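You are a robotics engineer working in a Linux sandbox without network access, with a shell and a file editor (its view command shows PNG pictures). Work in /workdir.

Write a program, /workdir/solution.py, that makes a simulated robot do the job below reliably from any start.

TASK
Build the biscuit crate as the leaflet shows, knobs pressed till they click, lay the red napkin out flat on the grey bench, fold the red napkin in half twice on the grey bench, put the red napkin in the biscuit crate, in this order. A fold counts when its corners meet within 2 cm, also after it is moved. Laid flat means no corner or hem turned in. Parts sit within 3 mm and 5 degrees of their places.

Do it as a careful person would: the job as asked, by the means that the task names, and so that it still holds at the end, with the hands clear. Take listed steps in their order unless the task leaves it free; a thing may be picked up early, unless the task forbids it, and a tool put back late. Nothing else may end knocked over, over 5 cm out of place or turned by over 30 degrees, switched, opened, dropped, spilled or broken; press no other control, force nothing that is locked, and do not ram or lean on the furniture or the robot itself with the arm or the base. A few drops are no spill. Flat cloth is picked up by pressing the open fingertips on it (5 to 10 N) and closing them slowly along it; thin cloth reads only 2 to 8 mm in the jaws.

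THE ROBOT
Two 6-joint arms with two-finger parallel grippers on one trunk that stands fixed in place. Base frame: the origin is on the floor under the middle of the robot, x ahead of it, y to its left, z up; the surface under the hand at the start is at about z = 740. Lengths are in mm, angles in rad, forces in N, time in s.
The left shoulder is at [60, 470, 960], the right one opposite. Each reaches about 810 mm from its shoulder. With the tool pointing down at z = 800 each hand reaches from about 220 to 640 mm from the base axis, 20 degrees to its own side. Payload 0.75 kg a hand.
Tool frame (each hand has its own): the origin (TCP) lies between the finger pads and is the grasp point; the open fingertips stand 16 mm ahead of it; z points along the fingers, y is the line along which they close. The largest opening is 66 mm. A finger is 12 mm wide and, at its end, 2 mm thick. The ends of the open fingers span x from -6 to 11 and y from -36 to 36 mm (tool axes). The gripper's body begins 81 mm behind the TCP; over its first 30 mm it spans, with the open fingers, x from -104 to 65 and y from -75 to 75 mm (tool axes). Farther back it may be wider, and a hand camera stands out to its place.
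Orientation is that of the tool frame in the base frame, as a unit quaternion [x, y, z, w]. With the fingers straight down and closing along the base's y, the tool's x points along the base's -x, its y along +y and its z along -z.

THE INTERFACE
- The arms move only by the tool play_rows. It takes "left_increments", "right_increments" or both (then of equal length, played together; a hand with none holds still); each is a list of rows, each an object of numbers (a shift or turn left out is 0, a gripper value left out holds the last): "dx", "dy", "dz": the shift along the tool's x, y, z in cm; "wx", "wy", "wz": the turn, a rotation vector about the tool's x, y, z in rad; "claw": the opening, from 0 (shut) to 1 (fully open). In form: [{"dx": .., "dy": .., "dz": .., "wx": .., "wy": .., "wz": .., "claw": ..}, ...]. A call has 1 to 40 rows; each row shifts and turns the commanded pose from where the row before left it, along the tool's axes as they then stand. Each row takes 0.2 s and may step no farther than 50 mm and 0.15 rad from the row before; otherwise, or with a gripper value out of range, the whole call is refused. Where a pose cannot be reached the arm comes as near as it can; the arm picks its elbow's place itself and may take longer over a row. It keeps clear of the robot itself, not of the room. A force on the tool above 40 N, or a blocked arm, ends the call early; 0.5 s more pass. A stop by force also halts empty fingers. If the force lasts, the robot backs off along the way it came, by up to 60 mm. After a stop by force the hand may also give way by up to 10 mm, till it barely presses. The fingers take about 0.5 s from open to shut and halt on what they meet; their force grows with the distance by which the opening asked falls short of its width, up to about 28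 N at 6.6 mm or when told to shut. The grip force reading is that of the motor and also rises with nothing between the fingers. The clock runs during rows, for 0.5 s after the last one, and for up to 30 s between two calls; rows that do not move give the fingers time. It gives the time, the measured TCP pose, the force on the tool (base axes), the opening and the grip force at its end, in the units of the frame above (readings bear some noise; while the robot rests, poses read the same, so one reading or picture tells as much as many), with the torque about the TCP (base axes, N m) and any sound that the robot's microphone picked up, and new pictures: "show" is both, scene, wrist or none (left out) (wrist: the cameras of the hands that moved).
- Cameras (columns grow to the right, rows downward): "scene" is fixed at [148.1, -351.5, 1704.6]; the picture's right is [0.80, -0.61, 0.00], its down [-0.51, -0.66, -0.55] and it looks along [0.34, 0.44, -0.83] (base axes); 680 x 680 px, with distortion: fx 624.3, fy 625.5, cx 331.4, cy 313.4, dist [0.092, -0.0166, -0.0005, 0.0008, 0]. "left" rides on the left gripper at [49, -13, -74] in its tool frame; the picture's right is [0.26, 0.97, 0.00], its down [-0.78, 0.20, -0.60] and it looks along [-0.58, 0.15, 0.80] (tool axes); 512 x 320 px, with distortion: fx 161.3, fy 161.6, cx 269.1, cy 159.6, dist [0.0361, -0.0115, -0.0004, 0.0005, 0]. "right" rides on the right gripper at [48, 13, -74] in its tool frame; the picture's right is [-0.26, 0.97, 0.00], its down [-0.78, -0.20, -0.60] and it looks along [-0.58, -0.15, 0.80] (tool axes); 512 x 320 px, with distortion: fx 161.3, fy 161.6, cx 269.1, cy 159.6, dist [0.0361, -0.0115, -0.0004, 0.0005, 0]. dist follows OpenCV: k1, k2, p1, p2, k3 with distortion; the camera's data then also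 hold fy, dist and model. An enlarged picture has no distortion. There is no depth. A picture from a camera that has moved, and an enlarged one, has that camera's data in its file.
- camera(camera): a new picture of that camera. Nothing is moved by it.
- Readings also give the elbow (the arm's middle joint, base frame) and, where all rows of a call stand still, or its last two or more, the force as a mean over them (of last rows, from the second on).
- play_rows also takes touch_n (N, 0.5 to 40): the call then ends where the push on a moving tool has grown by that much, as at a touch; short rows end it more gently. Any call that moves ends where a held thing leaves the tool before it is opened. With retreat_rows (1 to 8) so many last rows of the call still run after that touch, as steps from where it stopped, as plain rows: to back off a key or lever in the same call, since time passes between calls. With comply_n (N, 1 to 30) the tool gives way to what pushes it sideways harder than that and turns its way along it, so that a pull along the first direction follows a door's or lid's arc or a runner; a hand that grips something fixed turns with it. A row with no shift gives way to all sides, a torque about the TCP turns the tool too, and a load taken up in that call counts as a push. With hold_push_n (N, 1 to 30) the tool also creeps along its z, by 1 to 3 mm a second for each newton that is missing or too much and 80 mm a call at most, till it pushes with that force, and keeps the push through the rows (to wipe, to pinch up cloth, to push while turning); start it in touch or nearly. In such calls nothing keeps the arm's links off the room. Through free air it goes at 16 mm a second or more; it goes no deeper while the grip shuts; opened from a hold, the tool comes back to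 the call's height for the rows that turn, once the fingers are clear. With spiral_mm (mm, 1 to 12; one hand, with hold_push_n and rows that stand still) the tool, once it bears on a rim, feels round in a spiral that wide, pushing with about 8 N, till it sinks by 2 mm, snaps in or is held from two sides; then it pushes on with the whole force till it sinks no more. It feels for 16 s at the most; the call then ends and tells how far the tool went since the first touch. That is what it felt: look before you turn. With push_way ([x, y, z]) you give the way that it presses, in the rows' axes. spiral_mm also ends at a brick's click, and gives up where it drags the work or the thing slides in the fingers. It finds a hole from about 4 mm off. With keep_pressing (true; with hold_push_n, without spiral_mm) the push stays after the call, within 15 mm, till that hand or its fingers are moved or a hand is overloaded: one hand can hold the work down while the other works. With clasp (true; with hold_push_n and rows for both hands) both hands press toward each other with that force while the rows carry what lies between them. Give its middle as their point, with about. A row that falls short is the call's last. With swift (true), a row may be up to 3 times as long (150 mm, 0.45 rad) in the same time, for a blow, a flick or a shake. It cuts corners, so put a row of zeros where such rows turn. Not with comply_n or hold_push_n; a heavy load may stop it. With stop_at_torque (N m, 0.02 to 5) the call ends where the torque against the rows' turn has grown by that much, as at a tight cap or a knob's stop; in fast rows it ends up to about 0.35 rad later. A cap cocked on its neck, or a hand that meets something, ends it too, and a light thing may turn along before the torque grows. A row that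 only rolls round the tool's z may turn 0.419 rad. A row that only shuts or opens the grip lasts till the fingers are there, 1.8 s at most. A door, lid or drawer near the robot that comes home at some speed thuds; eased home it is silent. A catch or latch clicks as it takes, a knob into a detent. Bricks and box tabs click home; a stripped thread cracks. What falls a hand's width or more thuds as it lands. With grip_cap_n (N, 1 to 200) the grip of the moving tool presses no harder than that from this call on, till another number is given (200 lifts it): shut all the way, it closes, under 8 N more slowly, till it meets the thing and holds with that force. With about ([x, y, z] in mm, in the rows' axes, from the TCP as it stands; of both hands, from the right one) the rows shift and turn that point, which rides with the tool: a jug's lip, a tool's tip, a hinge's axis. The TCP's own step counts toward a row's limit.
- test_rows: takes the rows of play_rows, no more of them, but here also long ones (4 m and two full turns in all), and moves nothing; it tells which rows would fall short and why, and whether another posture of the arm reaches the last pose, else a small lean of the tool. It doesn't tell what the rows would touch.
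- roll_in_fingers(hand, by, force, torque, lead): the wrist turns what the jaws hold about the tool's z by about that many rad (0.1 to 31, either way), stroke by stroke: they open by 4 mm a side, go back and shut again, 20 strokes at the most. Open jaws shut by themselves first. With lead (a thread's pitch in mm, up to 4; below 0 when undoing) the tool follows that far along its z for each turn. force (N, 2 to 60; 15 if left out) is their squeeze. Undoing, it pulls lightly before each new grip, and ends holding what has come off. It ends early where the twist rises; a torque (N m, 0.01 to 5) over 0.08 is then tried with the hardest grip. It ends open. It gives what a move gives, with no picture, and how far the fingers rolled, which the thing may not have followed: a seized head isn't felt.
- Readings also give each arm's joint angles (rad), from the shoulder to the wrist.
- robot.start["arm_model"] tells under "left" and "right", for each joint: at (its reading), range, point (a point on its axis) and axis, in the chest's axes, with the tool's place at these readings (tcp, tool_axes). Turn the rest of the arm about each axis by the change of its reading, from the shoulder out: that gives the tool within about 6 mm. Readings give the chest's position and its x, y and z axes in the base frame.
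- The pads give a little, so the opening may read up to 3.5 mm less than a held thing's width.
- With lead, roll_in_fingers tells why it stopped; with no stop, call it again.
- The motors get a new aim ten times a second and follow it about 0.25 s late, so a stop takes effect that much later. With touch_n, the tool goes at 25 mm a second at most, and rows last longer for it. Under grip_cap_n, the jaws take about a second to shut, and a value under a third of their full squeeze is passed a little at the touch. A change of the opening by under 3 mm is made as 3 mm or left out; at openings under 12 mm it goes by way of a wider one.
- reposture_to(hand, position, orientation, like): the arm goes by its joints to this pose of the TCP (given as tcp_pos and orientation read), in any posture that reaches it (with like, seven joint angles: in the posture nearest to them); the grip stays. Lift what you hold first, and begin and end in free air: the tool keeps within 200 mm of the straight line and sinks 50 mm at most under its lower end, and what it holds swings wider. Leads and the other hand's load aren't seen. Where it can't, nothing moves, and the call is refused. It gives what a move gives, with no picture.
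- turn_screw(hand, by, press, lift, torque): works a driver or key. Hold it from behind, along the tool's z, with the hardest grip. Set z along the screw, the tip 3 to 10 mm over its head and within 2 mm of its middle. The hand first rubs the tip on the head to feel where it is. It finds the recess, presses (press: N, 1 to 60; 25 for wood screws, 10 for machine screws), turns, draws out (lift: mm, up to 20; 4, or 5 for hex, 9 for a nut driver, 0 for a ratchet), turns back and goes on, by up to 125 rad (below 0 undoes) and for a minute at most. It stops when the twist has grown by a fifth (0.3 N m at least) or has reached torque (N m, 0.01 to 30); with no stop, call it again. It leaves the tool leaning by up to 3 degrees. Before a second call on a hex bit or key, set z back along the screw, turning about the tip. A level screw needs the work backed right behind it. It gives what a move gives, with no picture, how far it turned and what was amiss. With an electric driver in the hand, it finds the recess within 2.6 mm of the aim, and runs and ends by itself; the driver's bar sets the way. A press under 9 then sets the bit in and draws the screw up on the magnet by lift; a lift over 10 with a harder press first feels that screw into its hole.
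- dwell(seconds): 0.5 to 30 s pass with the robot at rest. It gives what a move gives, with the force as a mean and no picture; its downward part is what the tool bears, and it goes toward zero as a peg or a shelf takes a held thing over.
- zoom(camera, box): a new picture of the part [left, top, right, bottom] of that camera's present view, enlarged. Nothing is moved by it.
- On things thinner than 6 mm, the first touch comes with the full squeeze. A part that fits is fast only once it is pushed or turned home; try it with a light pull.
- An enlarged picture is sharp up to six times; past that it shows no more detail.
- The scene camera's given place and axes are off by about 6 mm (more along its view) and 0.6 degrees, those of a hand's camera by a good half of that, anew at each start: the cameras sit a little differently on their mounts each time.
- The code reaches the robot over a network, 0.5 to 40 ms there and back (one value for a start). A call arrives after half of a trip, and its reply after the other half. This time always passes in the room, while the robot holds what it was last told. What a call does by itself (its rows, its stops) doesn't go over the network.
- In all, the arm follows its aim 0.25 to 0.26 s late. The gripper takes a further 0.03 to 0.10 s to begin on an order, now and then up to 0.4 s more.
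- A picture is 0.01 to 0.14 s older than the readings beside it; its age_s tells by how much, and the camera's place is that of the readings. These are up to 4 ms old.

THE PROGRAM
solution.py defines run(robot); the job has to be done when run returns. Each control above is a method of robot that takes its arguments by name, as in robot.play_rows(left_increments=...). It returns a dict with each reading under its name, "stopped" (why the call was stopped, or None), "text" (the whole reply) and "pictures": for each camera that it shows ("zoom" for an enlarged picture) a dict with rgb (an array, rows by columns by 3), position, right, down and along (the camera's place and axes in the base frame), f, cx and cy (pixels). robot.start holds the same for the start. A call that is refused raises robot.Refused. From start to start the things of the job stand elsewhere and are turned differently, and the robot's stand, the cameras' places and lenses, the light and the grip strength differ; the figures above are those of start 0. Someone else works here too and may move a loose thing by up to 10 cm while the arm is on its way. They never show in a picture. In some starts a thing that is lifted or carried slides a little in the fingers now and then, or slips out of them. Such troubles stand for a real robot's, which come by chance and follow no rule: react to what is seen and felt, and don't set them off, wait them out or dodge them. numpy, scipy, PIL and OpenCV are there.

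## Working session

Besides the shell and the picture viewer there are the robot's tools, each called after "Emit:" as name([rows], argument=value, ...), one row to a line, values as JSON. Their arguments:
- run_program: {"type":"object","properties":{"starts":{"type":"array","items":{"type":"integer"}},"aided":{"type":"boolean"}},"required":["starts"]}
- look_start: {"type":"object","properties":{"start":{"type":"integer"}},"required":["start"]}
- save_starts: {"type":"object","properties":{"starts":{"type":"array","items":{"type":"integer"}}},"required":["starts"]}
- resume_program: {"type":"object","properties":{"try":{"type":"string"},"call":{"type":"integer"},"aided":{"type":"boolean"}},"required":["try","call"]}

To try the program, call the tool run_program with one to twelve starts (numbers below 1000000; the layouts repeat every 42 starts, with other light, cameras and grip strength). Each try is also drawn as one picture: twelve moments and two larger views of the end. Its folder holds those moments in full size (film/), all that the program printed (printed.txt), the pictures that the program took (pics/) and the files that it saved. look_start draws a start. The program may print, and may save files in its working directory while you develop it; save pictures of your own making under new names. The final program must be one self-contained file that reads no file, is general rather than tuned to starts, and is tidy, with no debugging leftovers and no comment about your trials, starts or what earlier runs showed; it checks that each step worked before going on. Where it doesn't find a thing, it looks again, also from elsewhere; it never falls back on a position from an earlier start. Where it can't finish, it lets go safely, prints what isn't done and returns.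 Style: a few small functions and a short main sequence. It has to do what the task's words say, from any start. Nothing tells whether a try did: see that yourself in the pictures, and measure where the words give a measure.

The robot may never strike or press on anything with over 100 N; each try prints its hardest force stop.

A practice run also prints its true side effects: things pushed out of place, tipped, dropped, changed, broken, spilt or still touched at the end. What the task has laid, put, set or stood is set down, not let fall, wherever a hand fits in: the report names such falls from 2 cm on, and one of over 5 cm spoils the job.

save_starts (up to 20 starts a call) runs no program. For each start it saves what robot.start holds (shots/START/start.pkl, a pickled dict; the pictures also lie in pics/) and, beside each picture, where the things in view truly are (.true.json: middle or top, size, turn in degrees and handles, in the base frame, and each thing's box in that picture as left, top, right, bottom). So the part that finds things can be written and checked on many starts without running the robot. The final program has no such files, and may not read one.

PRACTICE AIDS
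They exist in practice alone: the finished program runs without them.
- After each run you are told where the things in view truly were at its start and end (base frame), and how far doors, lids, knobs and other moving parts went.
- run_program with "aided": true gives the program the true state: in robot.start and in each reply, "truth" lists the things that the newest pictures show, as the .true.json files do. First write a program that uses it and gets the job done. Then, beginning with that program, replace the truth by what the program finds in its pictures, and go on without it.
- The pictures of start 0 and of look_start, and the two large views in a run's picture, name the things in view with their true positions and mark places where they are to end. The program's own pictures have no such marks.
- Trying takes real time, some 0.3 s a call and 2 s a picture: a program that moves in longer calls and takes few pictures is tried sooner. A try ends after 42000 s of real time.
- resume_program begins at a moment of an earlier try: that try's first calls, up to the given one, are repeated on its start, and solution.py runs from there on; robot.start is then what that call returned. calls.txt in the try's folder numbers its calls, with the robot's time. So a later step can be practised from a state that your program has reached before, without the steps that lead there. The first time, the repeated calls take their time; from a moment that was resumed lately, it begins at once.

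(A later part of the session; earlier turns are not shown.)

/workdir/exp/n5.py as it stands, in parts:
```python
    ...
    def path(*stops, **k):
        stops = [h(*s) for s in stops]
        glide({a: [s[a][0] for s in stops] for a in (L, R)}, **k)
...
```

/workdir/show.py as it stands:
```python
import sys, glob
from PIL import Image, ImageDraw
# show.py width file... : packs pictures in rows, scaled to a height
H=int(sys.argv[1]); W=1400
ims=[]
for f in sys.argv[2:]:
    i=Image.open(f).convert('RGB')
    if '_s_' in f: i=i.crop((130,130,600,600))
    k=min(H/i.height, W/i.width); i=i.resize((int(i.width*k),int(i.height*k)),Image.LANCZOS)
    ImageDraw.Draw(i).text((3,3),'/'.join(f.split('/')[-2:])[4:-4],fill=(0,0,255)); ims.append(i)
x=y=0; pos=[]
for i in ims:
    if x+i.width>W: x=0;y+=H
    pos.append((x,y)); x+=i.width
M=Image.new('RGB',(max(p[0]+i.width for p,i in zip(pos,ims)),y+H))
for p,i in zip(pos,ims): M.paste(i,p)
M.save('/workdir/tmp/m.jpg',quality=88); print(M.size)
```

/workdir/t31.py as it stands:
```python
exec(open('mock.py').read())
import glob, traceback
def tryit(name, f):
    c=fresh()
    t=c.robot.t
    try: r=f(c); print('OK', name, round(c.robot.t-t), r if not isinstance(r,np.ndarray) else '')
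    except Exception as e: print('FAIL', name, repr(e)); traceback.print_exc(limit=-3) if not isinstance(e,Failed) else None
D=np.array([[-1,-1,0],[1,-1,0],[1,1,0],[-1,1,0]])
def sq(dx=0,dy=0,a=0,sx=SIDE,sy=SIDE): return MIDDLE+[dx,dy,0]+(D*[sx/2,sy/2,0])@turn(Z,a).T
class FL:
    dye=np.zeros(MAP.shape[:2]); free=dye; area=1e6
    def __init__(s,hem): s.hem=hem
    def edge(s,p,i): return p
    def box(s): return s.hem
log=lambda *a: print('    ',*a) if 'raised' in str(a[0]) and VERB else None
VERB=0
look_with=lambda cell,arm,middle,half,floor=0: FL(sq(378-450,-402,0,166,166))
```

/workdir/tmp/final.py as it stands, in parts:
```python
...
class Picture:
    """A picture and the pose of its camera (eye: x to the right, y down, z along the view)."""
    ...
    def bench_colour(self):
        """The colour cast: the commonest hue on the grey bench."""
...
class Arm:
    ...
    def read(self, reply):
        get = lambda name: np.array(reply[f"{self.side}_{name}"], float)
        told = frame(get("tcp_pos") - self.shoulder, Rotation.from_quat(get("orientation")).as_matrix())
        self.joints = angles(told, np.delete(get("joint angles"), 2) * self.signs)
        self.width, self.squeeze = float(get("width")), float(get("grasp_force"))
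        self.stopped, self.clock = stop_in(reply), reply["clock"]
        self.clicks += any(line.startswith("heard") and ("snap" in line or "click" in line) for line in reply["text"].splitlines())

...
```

```bash
cd /workdir && cat lib/k_knobs.py
```

```text
# ---------------------------------------------------------------- knobs

STATIONS = (([-100, 30, 0], 175, 68), ([-100, -150, 0], 130, 70), ([20, -20, 0], 150, 75), ([-70, -310, 0], 125, 68))    # from the board
PEG_OUT = PEG_TOP - POST_TOP - 8         # how far a peg stands out of its rail


def hand_points(opening):
    """Points all over the hand, in tool axes."""
    points = [block(*[np.linspace(a, b, (b - a) // 9 + 2) for a, b in box]) for box in HAND_BOXES]
    for z in np.r_[17:-10:-3, -10:-70:-8]:
        back, front, thick = (np.interp(z, [-45, -25, 0, 17], v) for v in ([-28, -20, -9, -1.5], [30, 24, 15, 9], [27, 22, 10, 2]))
        ys = opening / 2 + np.linspace(0, thick, 4)
        points.append(block(np.linspace(back, front, 6), np.r_[ys, -ys], [z]))
    return np.vstack(points)


def relief(things):
    """A function that tells how far points stay above the bench and the things on it."""
    heights = np.full((1800, 1200), BENCH, np.float32)
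    for points in sorted((apply(t.T, v) for t in things for v in t.shape.vertices), key=lambda p: p[:, 2].max()):
        cv2.fillConvexPoly(heights, cv2.convexHull((points[:, :2] + [0, 900]).round().astype(np.int32)), points[:, 2].max())
    heights = cv2.dilate(heights, np.ones((3, 3)))
    return lambda p: (p[:, 2] - heights[(p[:, 1] + 900).astype(int), p[:, 0].astype(int).clip(0)]).min()


def knob_at(head, tilt, toward):
    """The pose of a knob with its head at a point, tipped by tilt toward a heading."""
    return frame(head, turn(Z, toward) @ turn(Y, tilt)) @ frame(-BULB)


def tilt_of(T):
    return np.degrees(np.arccos(np.clip(T[2, 2], -1, 1)))


def match_knob(views, place, cell=0.7, half=48):
    """Rough poses of a knob near a place, the likeliest first: its outline is tried in all attitudes on the red in each picture."""
    span, patches = (np.arange(-half, half) + 0.5) * cell, []
    for picture, eye in views:
        sight = unit(place - eye.T[:3, 3])
        axes = np.array([unit(np.cross(sight, X)), unit(np.cross(sight, np.cross(sight, X)))])
        at = picture.project(place + span[None, :, None] * axes[0] + span[:, None, None] * axes[1], eye.T) - 0.5
        sign = 2 * picture.likeness("red") - 1 + 0.5 * picture.likeness("robot")
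        patches.append((axes, cv2.remap(sign, at.astype(np.float32), None, cv2.INTER_LINEAR)))
    trials, rows = [], np.vstack([axes for axes, _ in patches] + [0.15 * Z])
    for tilt, toward in [(0, 0)] + list(itertools.product((82, 102, 125, 163), range(0, 360, 12))):
        T, score, offsets = knob_at(np.zeros(3), tilt, toward), 0, []
        for axes, sign in patches:
            outline = np.zeros((60, 60), np.float32)
            for vertices in KNOB.vertices:
                cv2.fillConvexPoly(outline, cv2.convexHull(((apply(T, vertices) @ axes.T / cell + 29.5) * 8).astype(np.int32)), 1, shift=3)
            _, top, _, corner = cv2.minMaxLoc(cv2.matchTemplate(sign, outline, cv2.TM_CCORR))
            score, offsets = score + top, offsets + list((np.array(corner) + 30 - half) * cell)
        trials.append((score, shifted(T, place + np.linalg.lstsq(rows, offsets + [0], rcond=None)[0])))
    poses = []
    for _, T in sorted(trials, key=lambda trial: -trial[0]):
        if all(T[:3, 2] @ other[:3, 2] < 0.85 for other in poses):
            poses.append(T)
    return poses[:4]


def red_spots(cell, picture, eye):
    """The places of the small red patches on the bench that belong to nothing known."""
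    known = [thing for thing in cell.built if thing.shape.colour in ("red", "cream")]
    taken = paint(known, lambda p: picture.project(p, eye), eye, tuple(picture.size)) >= 0
    mask = (picture.likeness("red") > 0.5) & ~ndimage.binary_dilation(taken, iterations=4)
    _, _, stats, middles = cv2.connectedComponentsWithStats(mask.astype(np.uint8))
    low, high = (picture.on_level(middles[1:], eye, BENCH + up) for up in (14, 30))
    places = np.where(np.all(np.abs(apply(inv(cell.rack.T), high)[:, :2]) < [121, 68], axis=1, keepdims=True), high, low)
    areas = stats[1:, 4] * (apply(inv(eye), places)[:, 2] / picture.f) ** 2
    return [(area, p) for p, area in zip(places, areas) if 90 < area < 1500 and 225 < p[0] < 640 and -70 < p[1] < cell.left.wall + 20]


def spot_knobs(cell, station):
    """Places where loose knobs may lie, the likeliest first, as the left hand and the scene camera see them."""
    arm = cell.left
    offset, bearing, elevation = STATIONS[station % len(STATIONS)]
    target = apply(cell.rack.T, offset)
    arm.swing(aimed(arm, target, 320, bearing, elevation))
    arm.grip(OPENING, 1)
    spots = [spot for picture, eye in cell.views([target + block([-200, 300], [-400, 300], [0])], [arm]) for spot in red_spots(cell, picture, eye.T)]
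    places = []
    for _, place in sorted(spots, key=lambda spot: abs(np.log(spot[0] / 480))):
        if all(np.linalg.norm(place - other) > 20 for other in places):
            places.append(place)
    log('spots', np.array(places)[:, :2].ravel() if places else None)
    return places


def measure_knob(cell, place):
    """The knob at a place, seen from two sides; None if there is none."""
    arm, views, bearings = cell.left, [], []
    for turned, elevation in ((55, 62), (-55, 62), (0, 60), (110, 66), (-110, 66), (0, 85), (180, 70)):
        bearing = heading(arm.shoulder - place) + turned
        T = aimed(arm, place, 230, bearing, elevation, -0.4 * turned)
        if len(views) < 2 and arm.posture(T) is not None:
            arm.swing(T)
            arm.grip(OPENING, 1)
            views += cell.views([place + block([-26, 26], [-26, 26], [0])], [arm], scene=False)
    knobs = []
    for T in match_knob(views, place):
        knobs.append(Guess(T, KNOB, 3, (10, 10, 0)))
        cell.fit([(picture, Guess(eye.T, None, 1, 0.15)) for picture, eye in views], knobs[-1:], CLOSE)
    knob = max(knobs, key=lambda k: k.share)
    draw('knob', views, [knob], cell.things)
    log('knob', place, [round(k.share, 2) for k in knobs], apply(knob.T, 14 * Z), 'tilt', np.degrees(np.arccos(knob.T[2, 2])), heading(knob.T[:, 2]))
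    return knob if knob.share > 0.35 else None


def knob_hold(lean, flip, depth, spin=0):
    return frame(BULB, turn(Z, spin) @ turn(Y, lean) @ pointing_down(flip)) @ frame([-3, 0, -depth])


def knob_holds(arm, T, things, rise=0.0):
    """For each way to hold a knob, the easiest tool pose at which the hand has it at T: its cost, the pose, and the posture above it."""
    T = knob_at(apply(T, BULB), tilt_of(T), heading(T[:, 2]))
    hand, room_over, best = hand_points(30), relief(things), {}
    for *way, spin in itertools.product(range(0, 180, 6), (0, 180), (10.5, 13), range(0, 360, 10)):
        pose = T @ knob_hold(*way, spin)
        slant = 180 - tilt_of(pose)
        if slant < 68 and abs(pose[2, 1]) < 0.52 and (room := room_over(apply(pose, hand)) + rise) > -2.5:
            cost = (slant / 35) ** 2 + 6 * pose[2, 1] ** 2 + np.exp(1 - 0.5 * room) * 0.5 + 0.4 * (way[2] > 11)
            least = best.get(tuple(way), (np.inf,))[0]
            if cost < least and cost + (way_up := column(arm, pose, CARRY))[0] < least:
                best[tuple(way)] = cost + way_up[0], pose, way_up[1]
    return best


def plan_knob(cell, takes, seats):
    """The easiest move of a knob to any of the seats: cost, tool pose to take it, tool pose on it, and its pose at the end."""
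    plans = [(np.inf, None, None, None)]
    for ends in (knob_holds(cell.left, seat, cell.things + [Guess(cell.rack.T, BOARD)]) for seat in seats):
        plans += [(cost + ends[way][0] + 0.3 * np.abs(q - ends[way][2]).max() + cell.chance.uniform(0, 0.4),
                   pose, knob_hold(*way), ends[way][1] @ inv(knob_hold(*way))) for way, (cost, pose, q) in takes.items() if way in ends]
    return min(plans, key=lambda plan: plan[0])


def knob_takes(cell, knob, places):
    """The ways to take a knob from where it lies. The bench is taken to be as high as the knob's underside."""
    things = cell.things + [Guess(cell.rack.T, BOARD)]
    rise = np.clip(-relief(things)(knob.corners[np.argsort(knob.corners[:, 2])[:1]]), -2, 4)
    others = [Guess(knob_at(p, 0, 0), KNOB) for p in places if np.linalg.norm((p - apply(knob.T, 14 * Z))[:2]) > 20]
    log('rise', rise)
    return knob_holds(cell.left, knob.T, things + others, rise)


def take_knob(cell, knob, pose):
    """Picks a knob up with the tool at this pose. False if it was not there, or did not stay in the fingers."""
    arm = cell.left
    swing_over(arm, pose, CARRY)
    arm.move(shifted(pose, 32 * Z), width=31, step=15, rest=1)
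    arm.settle()
    views = cell.views([knob.corners], [arm], scene=False)
    head = apply(knob.expect(knob.T, 3, (6, 6, 0)).T, BULB)
    cell.fit(views, [knob], (5,) + CLOSE)
    draw('pick', views, [knob], cell.things)
    log('pick', knob.share, apply(knob.T, BULB) - head, deg(gap(knob.prior, knob.T))[3:], 'tool', pose[:3, 2], pose[:3, 0])
    pose = shifted(pose, apply(knob.T, BULB) - head)
    if knob.share > 0.3 and arm.move(shifted(pose, 20 * Z), pose, step=5, rest=2):
        rep(arm, 'at')
        arm.grip(0, 6)
        rep(arm, 'shut')
        arm.rise(arm.goal[2, 3] + 20, 6)
    arm.rise(CARRY)
    return 15 < arm.width < 26


def watch_peg(cell, seat):
    """Turns the right hand's camera on the crate from where it leaves the left hand room over a peg."""
    watch_from(cell, -70 if np.all((seat - cell.base.T)[:2, 3] < 0) else -110)


def watch_knob(cell, knob, seat):
    """Fits the knob to what both hands see of it over its peg. False if it, or the crate, is not to be seen there."""
    rail = min((t for t in cell.built if t.shape is RAIL), key=lambda t: np.linalg.norm(t.T[:3, 3] - seat[:3, 3]))
    anchors = [Guess(cell.base.T, BASE), Guess(rail.T, RAIL, (0.3, 0.3, 0.2), 0.1)]
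    views = cell.views([np.vstack([knob.corners, seat[:3, 3] + block([-14, 14], [-14, 14], [-12])])], cell.arms, scene=False, trust=2)
    fit(views, [knob.expect(knob.T, 2.5, (7, 7, 0))] + anchors, [t for t in cell.built if t is not rail], (5,) + CLOSE)
    draw('peg', views, [knob] + anchors, [t for t in cell.built if t is not rail])
    arm = cell.left #D
    log('  peg', knob.share, [round(a.share, 2) for a in anchors], 'moved', deg(gap(knob.prior, knob.T)), 'off', knob.T[:3, 3] - seat[:3, 3], 'axis', np.degrees(knob.T[:2, 2]), 'err', gap(arm.goal, arm.pose)[:3], 'F', arm.force)
    return knob.share > 0.2 and max(anchor.share for anchor in anchors) > 0.25


def set_on_peg(cell, knob, hold, seat):
    """Lowers the knob in the left hand on to its peg and lets go. False if it does not go on."""
    arm = cell.left

    def look():
        knob.T = arm.pose @ inv(hold)
        return watch_knob(cell, knob, seat) and arm.width > 12

    over = lambda up: shifted(seat @ hold, up * Z)
    is_on = lambda: knob.T[2, 3] - seat[2, 3] < PEG_OUT - 4 and np.linalg.norm((knob.T - seat)[:2, 3]) < 2.5
    swing_over(arm, over(0), CARRY)
    for _ in range(5):
        for up, step in ((PEG_OUT + 14, 8), (PEG_OUT + 5, 3)):
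            arm.move(over(arm.goal[2, 3] - over(0)[2, 3] - 3), over(up), step=step, rest=1)
            arm.settle()
            if not look():
                return False
            hold = inv(knob.T) @ arm.pose
        arm.move(over(PEG_OUT + 3), over(1), step=1.5, rest=2)
        look()
        if not is_on():
            wiggle(arm, 3, 0)
            look()
        if is_on():
            arm.relax(1)
            arm.grip(31)
            arm.rise(CARRY, 15)
            return True
        arm.rise(over(PEG_OUT + 35)[2, 3], 6)
    return False


def press_ways(cell, knob):
    """The ways to set the tips of the nearly shut fingers on top of a knob: cost, arm and tool pose."""
    hand, room_over = hand_points(4), relief([thing for thing in cell.things if thing is not knob])
    for lean, flip, spin in itertools.product(range(0, 41, 4), (0, 180), range(0, 360, 15)):
        R = turn(Z, spin) @ turn(Y, lean) @ pointing_down(flip)
        pose = frame(apply(knob.T, 28 * Z), R) @ frame([np.clip(25 * R[2, 0], -4.5, 4.5) - 3.75, 0, -TIP - 1])
        if room_over(apply(pose, hand)) > 8:
            for arm in cell.arms:
                yield (lean / 10) ** 2 + column(arm, pose, CARRY)[0] + 1.5 * (arm is cell.right), arm, pose


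def press_knob(cell, knob):
    """Presses a knob that sits on its peg, harder and harder. True if it clicked."""
    cost, arm, pose = min(press_ways(cell, knob), key=lambda way: way[0])
    log('press plan', cost, arm.side, pose[:3, 2], pose[:3, 1])
    clicks = arm.clicks
    if arm is cell.right:
        park(cell.left)
    else:
        watch_peg(cell, knob.T)
    swing_over(arm, pose, CARRY)
    arm.move(shifted(pose, 25 * Z), width=40, step=12, rest=1)
    arm.settle()
    seen = Guess(knob.T, KNOB, (3, 3, 0.5), 0)
    views = cell.views([knob.corners], [arm], scene=False)
    fit(views, [seen], [t for t in cell.things if t is not knob], (5,) + CLOSE)
    draw('press', views, [seen], [t for t in cell.things if t is not knob])
    log('  press look', seen.share, gap(knob.T, seen.T)[:3])
    if seen.share > 0.3:
        pose = shifted(pose, gap(knob.T, seen.T)[:3])
        arm.move(shifted(pose, 12 * Z), width=4, step=5, rest=3)
        arm.settle()
        arm.move(shifted(pose, -2 * Z), step=3, rest=1)
        for force in (6, 10, 14, 18, 21, 24):
            ran = arm.lean_on(-force * Z)
            log('  lean', force, 'off', gap(pose, arm.pose)[:3], 'F', arm.force, 'w', arm.width)
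            if not ran or arm.clicks > clicks or arm.pose[2, 3] < pose[2, 3] - 9:
                break
        arm.lean_on(0 * Z)
    arm.rise(CARRY, 12)
    if arm is cell.right:
        watch_from(cell, -110)
    return arm.clicks > clicks


def lay_knob(cell, pose):
    """Sets the knob in the left hand down, with the tool at about this pose."""
    arm = cell.left
    swing_over(arm, pose, CARRY)
    arm.move(shifted(pose, 25 * Z), step=15)
    arm.move(shifted(pose, -3 * Z), step=4, rest=2)
    arm.play([arm.goal] * 6, np.linspace(22, 34, 6))
    arm.rise(CARRY, 15)


def shift_knob(cell, knob, takes, places):
    """Lays a knob that cannot be taken for a peg on the empty board, where it can: on its side if possible, else as it lies now."""
    spots = [apply(cell.rack.T, [-85, y, 22]) for y in (17.5, -25, 55)]
    spot = next((spot for spot in spots if all(np.linalg.norm((spot - place)[:2]) > 38 for place in places)), spots[0])
    for tilt in (82, tilt_of(knob.T)):
        cost, pose, hold, seat = plan_knob(cell, takes, [knob_at(spot + 7 * (tilt < 45) * Z, tilt, toward) for toward in (90, 180, 270)])
        log('plan rest', tilt, cost)
        if cost < 8.5:
            break
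    if cost < np.inf and take_knob(cell, knob, pose):
        lay_knob(cell, seat @ hold)


def fit_knob(cell, knob, places, pegs):
    """Brings a knob on to one of the pegs, or to a better place for that. True if it is on."""
    takes = knob_takes(cell, knob, places)
    cost, pose, hold, seat = plan_knob(cell, takes, [cell.base.T @ peg for peg in pegs])
    log('plan', cost)
    if cost > 8.5:
        if (knob.T - cell.base.T)[1, 3] < PITCH + 50:
            move_crate(cell, cell.left, shifted(CRATE_AT, -70 * Y), 9)
            takes = knob_takes(cell, knob, places)
        return shift_knob(cell, knob, takes, places)
    watch_peg(cell, seat)
    if not take_knob(cell, knob, pose):
        return False
    log('seat', seat[:3, 3], 'tool', (seat @ hold)[:3, 2], (seat @ hold)[:3, 0])
    with contextlib.suppress(Failed):
        if set_on_peg(cell, knob, hold, seat):
            cell.built[knob] = min(pegs, key=lambda peg: np.linalg.norm(apply(cell.base.T, peg[:3, 3]) - seat[:3, 3]))
            cell.things.append(knob)
            cell.place_crate(cell.base.T)
            return True
    cell.left.rise(CARRY)
    if cell.left.width > 12:
        lay_knob(cell, pose)


def fit_knobs(cell):
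    """Sets a knob on each peg and presses it home."""
    pegs, tried = [frame([x, y, POST_TOP + 8]) for x in (-PITCH, PITCH) for y in (-PITCH, PITCH)], []
    watch_from(cell, -110)
    for _ in range(20):
        if cell.unpressed and not any(press_knob(cell, cell.unpressed) for _ in range(3)):
            log('NO CLICK')
            print("Not done: a knob is on its peg but was not heard to click.")
        cell.unpressed = None
        pegs = [peg for peg in pegs if not any(np.allclose(peg, place) for place in cell.built.values())]
        if not pegs:
            return
        log('== knob', len(pegs))
        keep_in_reach(cell)
        places, clicks = spot_knobs(cell, len(tried)), cell.left.clicks
        place = min(places, key=lambda p: sum(np.linalg.norm(p - other) < 20 for other in tried), default=None)
        knob = None if place is None else measure_knob(cell, place)
        find_crate(cell)
        if knob is None or not fit_knob(cell, knob, places, pegs):
            tried.append(np.zeros(3) if place is None else place)
        elif cell.left.clicks == clicks:
            cell.unpressed = knob
    raise Failed("not all knobs are on")
```

```bash
cd /workdir && python3 t41.py 2>&1 | tail -70 | cut -c1-200
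```

```text
OK ahead 22 None
OK back 22 None
OK ('hang', -580) 45 
OK ('take', -580, -25) 22 True
OK ('take', -580, -10) 22 True
OK ('take', -580, 0) 22 True
OK ('take', -580, 10) 22 True
OK ('take', -580, 25) 22 True
OK ('hang', -570) 44 
OK ('take', -570, -25) 22 True
OK ('take', -570, -10) 22 True
OK ('take', -570, 0) 22 True
OK ('take', -570, 10) 22 True
OK ('take', -570, 25) 22 True
OK ('hang', -515) 43 
OK ('take', -515, -25) 22 True
OK ('take', -515, -10) 22 True
OK ('take', -515, 0) 22 True
OK ('take', -515, 10) 22 True
OK ('take', -515, 25) 22 True
OK ('hang', -525) 43 
OK ('take', -525, -25) 22 True
OK ('take', -525, -10) 22 True
OK ('take', -525, 0) 22 True
OK ('take', -525, 10) 22 True
OK ('take', -525, 25) 22 True
OK ('put', (-13, -13, -8)) 91 [694.98, -425.73, 920.0, 0.05, -0.54, 45.0]
OK ('put', (-13, -13, 8)) 78 [690.0, -432.05, 920.0, 0.04, -0.48, 50.0]
OK ('put', (-13, 13, -8)) 91 [694.98, -425.73, 920.0, 0.05, -0.54, 45.0]
OK ('put', (-13, 13, 8)) 78 [690.04, -406.34, 920.0, 0.06, -0.48, 50.0]
OK ('put', (13, -13, -8)) 91 [700.72, -424.43, 920.0, 0.05, -0.54, 45.0]
OK ('put', (13, -13, 8)) 78 [714.67, -431.77, 920.0, 0.05, -0.6, 50.0]
OK ('put', (13, 13, -8)) 91 [700.72, -424.43, 920.0, 0.05, -0.54, 45.0]
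OK ('put', (13, 13, 8)) 78 [714.77, -406.12, 920.0, 0.07, -0.6, 50.0]
OK ('over', 0) 68 [1]
OK ('over', 1) 69 [1]
OK ('over', 2) 68 [1]
OK ('over', 3) 68 [1]
OK ('over', 4) 68 [1]
OK ('over', 5) 68 [1]
```

```bash
cd /workdir && sed -n 1,90p runs/158_start53/log.txt | cut -c1-220
```

```text
   5 #5 survey 0.95 0.72 [0.86, 0.99, 0.96, 0.98, 0.96, 0.76, 0.91, 0.0] [-2.3 -2.1 -3.4  0.2 -0.2 -0. ]
   9 #12 cal left 847 955 [-0.1 -8.5 -1.9] [ 1.8 -1.  -3.3]
  11 #19 cal left 884 1018 [0.  0.2 0.1] [0.2 0.1 0.1]
  14 #26 cal left 980 1100 [ 0.6  0.6 -0.3] [-0.5 -0.1 -0.1]
  17 #33 cal left 963 1112 [-2.6 -0.7 -0. ] [-0.2 -0.1  0. ]
  20 #40 cal left 1033 1174 [-1.1  0.1 -0.9] [ 0.1 -0.1  0. ]
  24 #47 cal left 633 743 [-0.7 -1.   0.3] [ 0.1 -0.2  0.1]
  26 #54 cal left 772 847 [-0.4 -0.8 -0.2] [ 0.1 -0.1  0. ]
  26 #54 errors [-0.4  0.4 -0.6  0.8  1.   2.9] [-2.  -8.4 -1.3 -0.7 -0.4  1. ]
  31 #62 cal right 43 869 [-0.8  2.2 -2.3] [ 0.5  3.  -0.6]
  34 #69 cal right 119 1176 [-0.5 -3.9  1.1] [-1.4  0.7 -1.5]
  37 #76 cal right 87 1387 [ 0.  -2.6 -1.3] [-2.7  1.7 -2. ]
  40 #83 cal right 180 1080 [ -2.5 -11.9   6.3] [-0.1  3.4 -4.5]
  40 #83 errors [0. 0. 0. 0. 0. 0.] [0. 0. 0. 0. 0. 0.]
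  46 #88    NAP aside [[398, -193, 741], [344, -123, 755], [399, -32, 741], [522, -210, 742]] 0.30 791.00
  46 #88 in lane 30881.25 32217.75
  46 #88 take best 0.32 right (array([422.8, -43. , 741. ]), -96.00000000026401)
  46 #88   plan right 0.13 [422.  -51.  742.4  -0.   -0.1  -6. ] -1
  52 #91   edges (array([422.8, -43. , 741. ]), -96.00000000026401) [423.3 -38.6 741. ]
  52 #91   plan right 0.21 [422.5 -46.5 742.8  -0.   -0.2  -6. ] -1
  65 #97   straddle [0.2 2.9 0.4 3.9]
  69 #99    STOP play_rows stopped in row 1 (right hand): the held thing left the tool; the commanded pose is now the measured one
  69 #99    jaws stopped 2.00 [2.5]
  70 #100   clamp [(2.5, 2.5)]
  72 #101   SCOOPED 30.00 [2.5] [2.2] [2.0]
  80 #103    NAP hung [[667, -262, 767], [661, -148, 894], [614, -212, 1170], [712, -186, 915]] 0.10 1196.00
 102 #116    NAP aside [[662, -274, 741], [665, -288, 742], [621, -387, 771], [718, -328, 741]] 0.17 793.00
 102 #116 in lane 0.00 16827.75
 104 #118 crate 0 0.11 [0.3 2.8 0.2]
 104 #121 crate 1 0.54 [-0.1 -0.1  0. ]
 104 #121 move [-72.1 -32.    5.3]
 104 #121 plan 0.24 0
 108 #124 crate 0 0.10 [ 0.7 -0.9  0.5]
 108 #127 crate 1 0.54 [ 0.   0.1 -0. ]
 112 #129 post l p [373.6 233.4 785.6] err [ 0.7 -1.1  0.6] [-0.1 -0.3 -0.2] F [-0.4 -0.6  5.8] w 21.80
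 116 #130    TRUTH crate base [414.  91. 779.]
 116 #131 crate 0 0.07 [ 1.  -1.4  0.8]
 116 #134 crate 1 0.54 [-0.8  0.5  0.6]
 116 #134   dragged [-11.2  -9.9  -3.6] [ 8.9 -5.9 -6. ]
 117 #136 crate 0 0.12 [ 1.2  0.1 -0.5]
 117 #139 crate 1 0.57 [-0.7 -0.1 -0.9]
 117 #139   dragged [-3.9 -3.7 -2.1] [ 5.1 -2.  -6.7]
 119 #140    TRUTH crate base [406.  82. 779.]
 122 #143 crate 0 0.09 [ 2.2 -1.4  0.5]
 122 #146 crate 1 0.62 [-0.3  0.9 -0.5]
 122 #146 move [-3.6 -2.1 -1.6]
 125 #148 crate 0 0.85 [-0.1 -0.2  0. ]
 130 #156 cal right 50 865 [-4.4 -3.8  1.4] [-2.   1.8 -1.2]
 132 #163 cal right 120 1201 [ 2.6 -3.4 -1.3] [-1.   0.4 -1.6]
 135 #170 cal right 158 1396 [-2.5 -7.6  2.5] [-2.2  4.3 -4.3]
 139 #177 cal right 95 1081 [-7.8 -7.9  5. ] [-0.8  2.  -3.2]
 139 #177 errors [0. 0. 0. 0. 0. 0.] [0. 0. 0. 0. 0. 0.]
 139 #177 == part cream 1 0
 139 #177 plan 2.53 1.23
 143 #181 take 0.60 [-1.2  0.8 -0.  -0.  -0.  -0. ]
 147 #183 shut l p [491.8 373.1 805.1] err [ 0.5 -1.   0.2] [-0.2  0.  -0.2] F [ 3.7 -0.6  7.5] w 5.20
 150 #185 lifted l p [490.4 373.5 930.3] err [-0.9 -0.6  0.3] [-0.2  0.1 -0. ] F [-0.1 -0.2 -7.1] w 5.20
 158 #194    best fit [0.36, 0.09, 0.31, 0.1, 0.07, 0.09, 0.12, 0.33, 0.07, 0.05, 0.08, 0.04, 0.07, 0.04, 0.04]
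 158 #195 crate 0 0.09 [ 0.4 -1.1  0.6]
 158 #198 crate 1 0.54 [-0.1  0.8 -0.5]
 158 #198   watch 0.36 0.54 part [-0.   0.6  0.   0.  -0.   0. ] base [-0.1  0.8 -0.5] err [-1.2 -0.3 -2.7] F [ 1.5 -1.4  3.7]
 158 #198    misfit 83.60 [ 3.1  0.9 95.6  0.3  2.2 59.3]
 165 #204    best fit [0.32, 0.16, 0.28, 0.12, 0.04, 0.12, 0.23, 0.2, 0.06, 0.06, 0.13, 0.23, 0.25, 0.08, 0.06]
 165 #205 crate 0 0.11 [ 1.2 -0.3  0.8]
 165 #208 crate 1 0.54 [ 0.1 -0.7 -1.1]
 165 #208   watch 0.33 0.54 part [-0.1  0.1 -1.  -0.   0.   0. ] base [ 0.1 -0.7 -1.1] err [ 0.8  2.  -3.9] F [ 4.1 -2.2  3.4]
 165 #208    misfit 56.60 [ 4.6 -0.7 53.9  4.4  0.1 43.6]
 165 #208 RETRY <lambda> the left arm cannot reach [517.  57. 852.]
 170 #210    TRUTH cream arched side [524.  78. 786.]
 180 #219    best fit [0.0, 0.0, 0.0, 0.0, 0.0, 0.0]
 180 #219 find part 0.00 [489.7 373.2 748. ] [-0.  0.  1.]
 183 #223    best fit [0.93]
 183 #223 find part 0.93 [519.9  69.3 748.2] [ 0. -0.  1.]
 183 #223 plan 2.84 1.23
 187 #227 take 0.98 [ 0.  -0.2 -0.  -0.  -0.  -0.2]
 191 #229 shut l p [520.2  72.3 804.5] err [ 0.   0.6 -0.7] [ 0.   0.1 -0. ] F [-1.4  2.8  7.1] w 5.20
 194 #231 lifted l p [520.9  74.1 927.7] err [ 0.7  2.4 -2.3] [0.6 0.4 0.2] F [-1.9  0.8 -6.5] w 5.20
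 201 #240    best fit [0.12, 0.1, 0.32, 0.08, 0.05, 0.1, 0.08, 0.09, 0.07, 0.04, 0.06, 0.03, 0.07, 0.04, 0.04]
 201 #241 crate 0 0.08 [-1.1 -0.2  0.6]
 201 #244 crate 1 0.54 [-1.6 -0.2  0.1]
 201 #244   watch 0.32 0.54 part [-0.   0.1 -0.1  0.   0.   0. ] base [-1.6 -0.2  0.1] err [ 0.1  1.7 -3.6] F [ 3.4 -2.4  3.6]
 201 #244    misfit 83.60 [ -5.4   3.2 101.9  -8.7   2.3  63. ]
 209 #250    best fit [0.29, 0.14, 0.27, 0.13, 0.05, 0.19, 0.2, 0.27, 0.12, 0.05, 0.13, 0.21, 0.11, 0.06, 0.06]
 209 #251 crate 0 0.10 [0.9 0.6 0.6]
 209 #254 crate 1 0.55 [-0.9 -0.  -0.6]
 209 #254   watch 0.30 0.55 part [-0.1  0.3 -0.8 -0.1 -0.   0. ] base [-0.9 -0.  -0.6] err [-0.2  0.  -3.1] F [ 4.6 -3.5  2.4]
 209 #254    misfit 56.60 [ 1.2  0.5 56.2  0.8  0.1 42.3]
 215 #259    best fit [0.31, 0.23, 0.29, 0.14, 0.03, 0.21, 0.25, 0.07, 0.09, 0.08, 0.19, 0.26, 0.23, 0.08, 0.05]
 215 #260 crate 0 0.11 [ 1.6 -0.6  0.4]
 215 #263 crate 1 0.55 [-0.1  0.3 -0.8]
```

```bash
cd /workdir && ls runs/158_start53 | head -30; ls runs/158_start53/pics | sed -n 1,90p | tr '\n' ' '; cat lib/c_eye.py lib/e_fit.py
```

```text
built459.pkl
calls.txt
film
film.png
h0091_look.jpg
h0534_look.jpg
h0569_look.jpg
h0591_look.jpg
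h0618_look.jpg
h0651_look.jpg
h0686_look.jpg
h0742_look.jpg
h0766_look.jpg
h0780_look.jpg
h0805_look.jpg
h0829_look.jpg
h0865_look.jpg
h0906_look.jpg
h0927_look.jpg
h0941_look.jpg
h0966_look.jpg
h1004_look.jpg
h1005_look.jpg
h1026_look.jpg
h1027_look.jpg
h1048_look.jpg
h1049_look.jpg
h1070_look.jpg
h1071_look.jpg
h1092_look.jpg
000_left.json 000_left.png 000_right.json 000_right.png 000_scene.json 000_scene.png 003_zoom.json 003_zoom.png 004_zoom.json 004_zoom.png 006_zoom.json 006_zoom.png 009_zoom.json 009_zoom.png 010_zoom.json 010_zoom.png 011_zoom.json 011_zoom.png 012_zoom.json 012_zoom.png 013_zoom.json 013_zoom.png 017_zoom.json 017_zoom.png 018_zoom.json 018_zoom.png 019_zoom.json 019_zoom.png 020_zoom.json 020_zoom.png 021_zoom.json 021_zoom.png 024_zoom.json 024_zoom.png 025_zoom.json 025_zoom.png 026_zoom.json 026_zoom.png 027_zoom.json 027_zoom.png 028_zoom.json 028_zoom.png 032_zoom.json 032_zoom.png 033_zoom.json 033_zoom.png 034_zoom.json 034_zoom.png 035_zoom.json 035_zoom.png 036_zoom.json 036_zoom.png 039_zoom.json 039_zoom.png 040_zoom.json 040_zoom.png 041_zoom.json 041_zoom.png 042_zoom.json 042_zoom.png 043_zoom.json 043_zoom.png 047_zoom.json 047_zoom.png 048_zoom.json 048_zoom.png 049_zoom.json 049_zoom.png 050_zoom.json 050_zoom.png 051_zoom.json 051_zoom.png 054_zoom.json 054_zoom.png 055_zoom.json 055_zoom.png 056_zoom.json 056_zoom.png 057_zoom.json 057_zoom.png 058_zoom.json 058_zoom.png 063_zoom.json 063_zoom.png 064_zoom.json 064_zoom.png 065_zoom.json 065_zoom.png 066_zoom.json 066_zoom.png 

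# ---------------------------------------------------------------- cameras

def ramp(values, low, high):
    return np.clip((values - low) / (high - low), 0, 1)


class Picture:
    """A picture and the pose of its camera (eye: x to the right, y down, z along the view)."""

    def __init__(self, data, white=(1.0, 1.0, 1.0)):
        self.rgb = np.asarray(data["rgb"])
        self.white = white #D
        self.f, self.centre = float(data["f"]), np.array([data["cx"], data["cy"]], float)
        axes = np.column_stack([data["right"], data["down"], data["along"]])
        self.eye = frame(data["position"], Rotation.from_matrix(axes).as_matrix())
        self.size = np.array(self.rgb.shape[1::-1])
        self.smooth = cv2.GaussianBlur(self.rgb.astype(np.float32), (0, 0), 0.8)
        logs = np.log(self.smooth / np.float32(white) + 4)
        self.redness, self.warmth = logs[..., 0] - logs[..., 1], logs[..., 0] - logs[..., 2]
        self.known = {}

    def likeness(self, colour):
        """For each pixel, from 0 to 1, how much it looks like a part of this colour."""
        if colour not in self.known:
            red, warm, light = self.redness, self.warmth, self.smooth.max(2)
            self.known[colour] = {
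                "red": lambda: ramp(red, 0.35, 0.6) * ramp(warm - red, 0.35, 0.2),
                "pink": lambda: ramp(red, 0.06, 0.14) * ramp(warm - red, 0.3, 0.2),
                "green": lambda: ramp(-red, 0.12, 0.3),
                "wood": lambda: ramp(warm, 0.12, 0.28) * ramp(red, 0.45, 0.33) * ramp(red, -0.05, 0.0),
                "cream": lambda: ramp(warm, 0.04, 0.12) * ramp(warm, 0.5, 0.32) * ramp(red, 0.17, 0.09) * ramp(red, -0.1, -0.04),
                "brown": lambda: ramp(red, 0.17, 0.28) * ramp(red, 0.75, 0.6) * ramp(warm - red, 0.03, 0.1),
                "robot": lambda: ramp(light, 70, 45) * ramp(np.abs(warm) + np.abs(red), 0.3, 0.15),
            }[colour]().astype(np.float32)
        return self.known[colour]

    def project(self, points, eye):
        local = apply(inv(eye), points)
        return self.centre + self.f * local[..., :2] / np.maximum(local[..., 2:], 1.0)

    def rays(self, pixels, eye):
        flat = (np.asarray(pixels, float) - self.centre) / self.f
        return unit(np.concatenate([flat, np.ones_like(flat[..., :1])], -1)) @ eye[:3, :3].T

    def on_level(self, pixels, eye, height):
        """Where the rays through the pixels meet a level plane."""
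        rays = self.rays(pixels, eye)
        return eye[:3, 3] + rays * ((height - eye[2, 3]) / np.minimum(rays[..., 2:], -1e-3))

    def bench_colour(self):
        """The colour cast: the commonest hue on the grey bench."""
        grid = np.mgrid[:self.size[0]:4, :self.size[1]:4].reshape(2, -1).T
        colours = self.smooth[grid[:, 1], grid[:, 0]]
        on_bench = np.all(np.abs(self.on_level(grid, self.eye, BENCH)[:, :2] - [620, 50]) < [360, 520], axis=1)
        casts = (colours / (colours[:, 1:2] + 1))[on_bench & (colours.min(1) > 60) & (colours.max(1) < 250)]
        alike = np.abs(casts[::7, None] - casts).max(2) < 0.04
        return np.median(casts[alike[alike.sum(1).argmax()]], axis=0)


class Camera:
    """One of the three cameras; it takes enlarged pictures, which have no distortion."""

    def __init__(self, robot, name):
        data = robot.start["pictures"][name]
        self.robot, self.name, self.dist = robot, name, data.get("dist", [0, 0])
        self.first = Picture(data)
        self.white = self.first.bench_colour()

    def shoot(self, box=None):
        box = (0, 0, *self.first.size) if box is None else box
        return Picture(self.robot.zoom(camera=self.name, box=[int(v) for v in box])["pictures"]["zoom"], self.white)

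    def box_round(self, points, eye, margin=0.15):
        """The box in the camera's view, of the view's own shape, that holds the points."""
        local, size = apply(inv(eye), points), self.first.size
        flat = local[:, :2] / np.maximum(local[:, 2:], 1.0)
        r2 = np.minimum((flat ** 2).sum(1, keepdims=True), 4)
        pixels = self.first.centre + self.first.f * flat * (1 + self.dist[0] * r2 + self.dist[1] * r2 ** 2)
        pixels = np.clip(pixels, 0, size)
        half = np.clip((np.ptp(pixels, axis=0) / size).max() * (1 + 2 * margin), 1 / 6.5, 1) * size / 2
        middle = np.clip((pixels.min(0) + pixels.max(0)) / 2, half, size - half)
        return np.r_[middle - half, middle + half].round()


# ---------------------------------------------------------------- fitting shapes to pictures

class Guess:
    """The pose of a thing or a camera, and how unsure it is (mm along and degrees about its own axes)."""

    def __init__(self, T, shape=None, shift=0.0, tilt=0.0):
        self.shape, self.seen, self.matched = shape, 0, 0
        self.expect(T, shift, tilt)

    def expect(self, T, shift=0.0, tilt=0.0, axes=None):
        self.T = self.prior = T
        spread = np.r_[np.ones(3) * shift + 1e-3, np.radians(np.ones(3) * tilt) + 1e-6]
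        axes = np.kron(np.eye(2), T[:3, :3] if axes is None else axes)
        self.stiffness, self.doubt = axes / spread ** 2 @ axes.T, axes * spread ** 2 @ axes.T
        return self

    @property
    def corners(self):
        return apply(self.T, self.shape.corners)

    @property
    def share(self):
        """The share of its edges that the last fit found in the pictures."""
        return self.matched / max(self.seen, 40)


def blocked(things, starts, ways, shrink=0.12):
    hit = np.zeros(len(starts), bool)
    for thing in things:
        hit |= thing.shape.crossed(apply(inv(thing.T), starts), ways @ thing.T[:3, :3], shrink)
    return hit


def visible_edges(thing, things, picture, eye, outline_only):
    """Edge points of the thing that the camera should see, their normals in the picture, and which are outline."""
    shape, T = thing.shape, thing.T
    sight = apply(inv(T), eye[:3, 3]) - shape.points
    front = np.einsum("nkj,nj->nk", shape.faces, unit(sight))
    outline = front[:, 0] * front[:, 1] < 0
    crease = (front.min(1) > 0.12) & (shape.sharp | shape.rim)
    points = apply(T, shape.points)
    pixels = picture.project(points, eye)
    inside = np.all((pixels > 4) & (pixels < picture.size - 5), axis=1) & (apply(inv(eye), points)[:, 2] > 20)
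    i = np.flatnonzero(inside & (outline if outline_only else outline | crease))
    i = i[~blocked(things, points[i], eye[:3, 3] - points[i])]
    along = picture.project(apply(T, shape.points[i] + 0.1 * shape.along[i]), eye) - pixels[i]
    outward = unit(shape.faces[i].sum(1)) @ T[:3, :3].T
    normals = unit(along[:, ::-1] * [1, -1])
    normals *= np.sign(((picture.project(points[i] + 0.1 * outward, eye) - pixels[i]) * normals).sum(1) + 1e-9)[:, None]
    cells = np.column_stack([pixels[i] // 5, np.round(normals * 1.5)]).astype(int)
    keep = np.unique(cells, axis=0, return_index=True)[1]
    i, normals, outward = i[keep], normals[keep], outward[keep]
    beside = points[i] + 0.6 * outward
    alike = [t for t in things if t.shape.colour == shape.colour]
    free = outline[i] & ~blocked(alike, beside, 400 * unit(beside - eye[:3, 3]), 0)
    keep = free if outline_only else np.ones(len(i), bool)
    return shape.points[i][keep], pixels[i][keep], normals[keep], free[keep]


def profiles(image, pixels, normals, reach):
    """The image along each normal, from -reach to reach pixels."""
    at = (pixels[:, None] + normals[:, None] * np.arange(-reach, reach + 1)[:, None] - 0.5).astype(np.float32)
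    across = (normals[:, None, ::-1] * [1.2, -1.2]).astype(np.float32)
    return np.mean([cv2.remap(image, at + k * across, None, cv2.INTER_LINEAR, borderMode=cv2.BORDER_REPLICATE)
                    for k in (-1, 0, 1)], axis=0)


def find_edges(picture, colour, pixels, normals, free, reach, coarse):
    """How far along each normal the edge lies in the picture, and how clear it is (0 to 1)."""
    pad = 6
    own = ndimage.uniform_filter1d(profiles(picture.likeness(colour), pixels, normals, reach + pad), 4, axis=1, origin=-1)
    dark = profiles(picture.likeness("robot"), pixels, normals, reach + pad)
    span = np.arange(pad, pad + 2 * reach + 1)
    before, after = own[:, span - 3], own[:, span + 2]
    clear = 1 - dark[:, span + 3]
    if coarse:
        score = np.maximum(before - after, 0) * clear
    else:
        line = profiles(picture.smooth, pixels, normals, reach + pad)
        slope = np.linalg.norm(line[:, span + 1] - line[:, span - 1], axis=2)
        broad = np.linalg.norm(line[:, span + 4] - line[:, span - 4], axis=2)
        slope *= (slope > 0.3 * broad)
        strength = slope / (slope + 6 + 0.04 * line[:, span].mean(2))
        peak = slope >= ndimage.maximum_filter1d(slope, 3, axis=1)
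        score = strength * peak * clear * np.maximum(before, 0.05) * np.where(free[:, None], 1 - 0.7 * after, 0.8)
    offsets = span - pad - reach
    best = np.argmax(score * np.exp(-0.6 * (offsets / reach) ** 2), axis=1)
    rows, found = np.arange(len(best)), offsets[best].astype(float)
    if not coarse:
        a, b, c = (np.linalg.norm(line[rows, span[best] + k + 1] - line[rows, span[best] + k - 1], axis=1) for k in (-1, 0, 1))
        found += np.clip(0.5 * (a - c) / np.minimum(a - 2 * b + c, -1e-6), -1, 1)
    return found, np.clip(score[rows, best] * 2 - 0.3, 0, 1)


def fit(views, things, others=(), reaches=(8, 5, 3, 1.5, 0.8, 0.6)):
    """Moves the things and the cameras until the things' edges lie on those in the pictures.

    views: (picture, Guess of its camera); others: things that only hide; reaches: how far (mm) each round looks."""
    unknowns = list(things) + list({id(eye): eye for _, eye in views}.values())
    slot = {id(g): slice(6 * k, 6 * k + 6) for k, g in enumerate(unknowns)}
    for reach in reaches:
        coarse, matches = reach > 2.0, []
        for thing in things:
            thing.seen = thing.matched = 0
            for picture, eye in views:
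                points, pixels, normals, free = visible_edges(thing, list(things) + list(others), picture, eye.T, coarse)
                if len(points) < 4:
                    continue
                scale = picture.f / np.median(apply(inv(eye.T) @ thing.T, points)[:, 2])
                span = int(np.clip(reach * scale, 5 if coarse else 2, 70))
                found, clear = find_edges(picture, thing.shape.colour, pixels, normals, free, span, coarse)
                matches.append((thing, picture, eye, points, normals, (pixels * normals).sum(1) + found, clear, span, scale))
        for shrink in (1.0, 0.6, 0.4, 0.3):
            H = block_diag(*[g.stiffness for g in unknowns])
            pull = np.concatenate([g.stiffness @ gap(g.T, g.prior) for g in unknowns])
            for thing, picture, eye, points, normals, target, clear, span, scale in matches:
                world = apply(thing.T, points)
                local = apply(inv(eye.T), world)
                miss = target - (picture.project(world, eye.T) * normals).sum(1)
                slope = np.column_stack([normals, -(normals * local[:, :2]).sum(1) / local[:, 2]])
                slope = (slope * picture.f / local[:, 2:]) @ eye.T[:3, :3].T
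                J = np.zeros((len(world), len(H)))
                J[:, slot[id(thing)]] = np.hstack([slope, np.cross(world - thing.T[:3, 3], slope)])
                J[:, slot[id(eye)]] = -np.hstack([slope, np.cross(world - eye.T[:3, 3], slope)])
                width = max(span * shrink, 0.8)
                noise = (0.5 * width + 2 if coarse else 0.6) + 0.15 * scale
                weight = clear / (1 + (miss / width) ** 2) ** 2 / noise ** 2 / 8
                H += J.T @ (J * weight[:, None])
                pull += J.T @ (weight * miss)
                if shrink == 0.3:
                    thing.seen += len(miss)
                    thing.matched += int(((np.abs(miss) < max(1.0, 0.4 * scale)) & (clear > 0.2)).sum())
            step = np.linalg.solve(H, pull)
            for g in unknowns:
                g.T = nudged(g.T, step[slot[id(g)]])
    doubt = np.linalg.inv(H)
    for g in unknowns:
        g.doubt = doubt[slot[id(g)], slot[id(g)]]
    return matches


def paint(things, to_pixels, eye, size):
    """A picture of the things as the eye sees them: in each pixel the number of the thing, or -1."""
    canvas = np.full(size[::-1], -1, np.int16)
    solids = [(k, apply(thing.T, vertices)) for k, thing in enumerate(things) for vertices in thing.shape.vertices]
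    for k, points in sorted(solids, key=lambda s: -np.linalg.norm(s[1].mean(0) - eye[:3, 3]) - 1e3 * (s[1][:, 2].max() < BENCH + 9)):
        cv2.fillConvexPoly(canvas, cv2.convexHull(np.round((to_pixels(points) - 0.5) * 8).astype(np.int32)), k, shift=3)
    return canvas


def search(picture, eye, things, reach, yaws, others=(), cell=2.5):
    """Shifts and turns a group of things over the bench to where its colours suit the picture best. Gives that score."""
    middle = np.vstack([t.corners for t in things]).mean(0)
    half = int(max(np.linalg.norm(t.corners - middle, axis=1).max() for t in things) / cell) + 25
    span = np.arange(-half - int(reach / cell), half + int(reach / cell)) * cell + cell / 2
    plane = middle + span[None, :, None] * X + span[:, None, None] * Y
    at = (picture.project(plane, eye) - 0.5).astype(np.float32)
    flat = lambda image: cv2.remap(image, at, None, cv2.INTER_LINEAR)
    free = flat((1 - picture.likeness("robot")) * (paint(others, lambda p: picture.project(p, eye), eye, tuple(picture.size)) < 0))
    signs = {colour: (2 * flat(picture.likeness(colour)) - 1) * free for colour in {t.shape.colour for t in things} - {"grey"}}
    on_plane = lambda p: (eye[:2, 3] + (p - eye[:3, 3])[:, :2] * ((middle[2] - eye[2, 3]) / (p[:, 2:] - eye[2, 3])) - middle[:2]) / cell + half
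    best = (-np.inf, None)
    for yaw in yaws:
        motion = frame(middle, turn(Z, yaw)) @ frame(-middle)
        labels = paint([Guess(motion @ t.T, t.shape) for t in things], on_plane, eye, (2 * half, 2 * half))
        ring = cv2.dilate(np.uint8(labels >= 0), np.ones((11, 11))) & (labels < 0)
        score = 0
        for colour, sign in signs.items():
            own = np.isin(labels, [k for k, t in enumerate(things) if t.shape.colour == colour])
            weights = own / max(own.sum(), 200) - 0.5 * ring / ring.sum()
            score = score + cv2.matchTemplate(sign, weights.astype(np.float32), cv2.TM_CCORR) / (1.5 * len(signs))
        _, top, _, (column, row) = cv2.minMaxLoc(score)
        best = max(best, (top, shifted(motion, (np.array([column, row, int(reach / cell)]) - int(reach / cell)) * cell)), key=lambda b: b[0])
    for thing in things:
        thing.T = best[1] @ thing.T
    return best[0]
```

```bash
cd /workdir && d=runs/158_start53; python3 show.py 300 $d/pics/000_right.png $d/pics/000_left.png $d/pics/000_scene.png $d/pics/063_zoom.png $d/pics/064_zoom.png $d/pics/065_zoom.png; cat > tmp/wb.py <<'EOF'
import sys,glob,json,pickle; sys.path.insert(0,'/workdir')
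src=''.join(open(f).read() for f in sorted(glob.glob('lib/[a-z]_*.py')))
exec(src)
np.set_printoptions(precision=3,suppress=True)
for d in sorted(glob.glob('runs/158_*')):
    f=sorted(glob.glob(d+'/[a-z][a-z]*[0-9].pkl'))[0]
    st=pickle.load(open(f,'rb'))['start']
    print(d,[Picture(st['pictures'][c]).bench_colour() for c in ('scene','left','right')], st['right_tcp_pos'])
EOF
python3 tmp/wb.py
```

```text
(1260, 900)
runs/158_start45 [array([0.96 , 0.996, 1.012], dtype=float32), array([0.948, 0.995, 1.043], dtype=float32), array([0.909, 0.995, 1.053], dtype=float32)] [283.1, -63.2, 1058.4]
runs/158_start47 [array([1.014, 0.995, 0.942], dtype=float32), array([0.995, 0.993, 0.989], dtype=float32), array([0.978, 0.995, 0.991], dtype=float32)] [281.2, -71.3, 1051.9]
runs/158_start50 [array([1.051, 0.995, 0.933], dtype=float32), array([1.016, 0.995, 0.948], dtype=float32), array([1.035, 0.995, 0.928], dtype=float32)] [285.6, -50.1, 1044.7]
runs/158_start53 [array([0.985, 0.995, 0.989], dtype=float32), array([1.007, 0.994, 0.959], dtype=float32), array([0.972, 0.994, 0.964], dtype=float32)] [286.0, -46.1, 1048.7]
runs/158_start56 [array([1.099, 0.995, 0.893], dtype=float32), array([1.034, 0.994, 0.927], dtype=float32), array([1.038, 0.995, 0.917], dtype=float32)] [337.2, -105.7, 1002.1]
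runs/158_start61 [array([0.973, 0.994, 0.974], dtype=float32), array([0.992, 0.995, 0.957], dtype=float32), array([0.974, 0.995, 0.972], dtype=float32)] [345.7, -75.2, 1036.0]
runs/158_start64 [array([1.036, 0.994, 0.897], dtype=float32), array([1.027, 0.995, 0.933], dtype=float32), array([1.062, 0.995, 0.912], dtype=float32)] [345.6, -76.3, 1035.9]
runs/158_start68 [array([1.027, 0.995, 0.906], dtype=float32), array([1.031, 0.995, 0.895], dtype=float32), array([0.993, 0.995, 0.929], dtype=float32)] [348.8, -59.5, 996.7]
runs/158_start71 [array([1.086, 0.995, 0.918], dtype=float32), array([1.044, 0.993, 0.936], dtype=float32), array([1.064, 0.994, 0.919], dtype=float32)] [337.5, -106.2, 991.3]
runs/158_start74 [array([0.994, 0.996, 0.913], dtype=float32), array([1.008, 0.995, 0.912], dtype=float32), array([1.053, 0.995, 0.873], dtype=float32)] [351.1, -41.3, 1000.2]
runs/158_start78 [array([1.004, 0.994, 0.983], dtype=float32), array([1.009, 0.994, 0.994], dtype=float32), array([0.996, 0.995, 0.99 ], dtype=float32)] [345.0, -79.9, 1010.6]
runs/158_start83 [array([0.943, 0.994, 1.021], dtype=float32), array([0.945, 0.995, 1.007], dtype=float32), array([0.986, 0.994, 0.983], dtype=float32)] [349.1, -58.7, 1000.9]
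```

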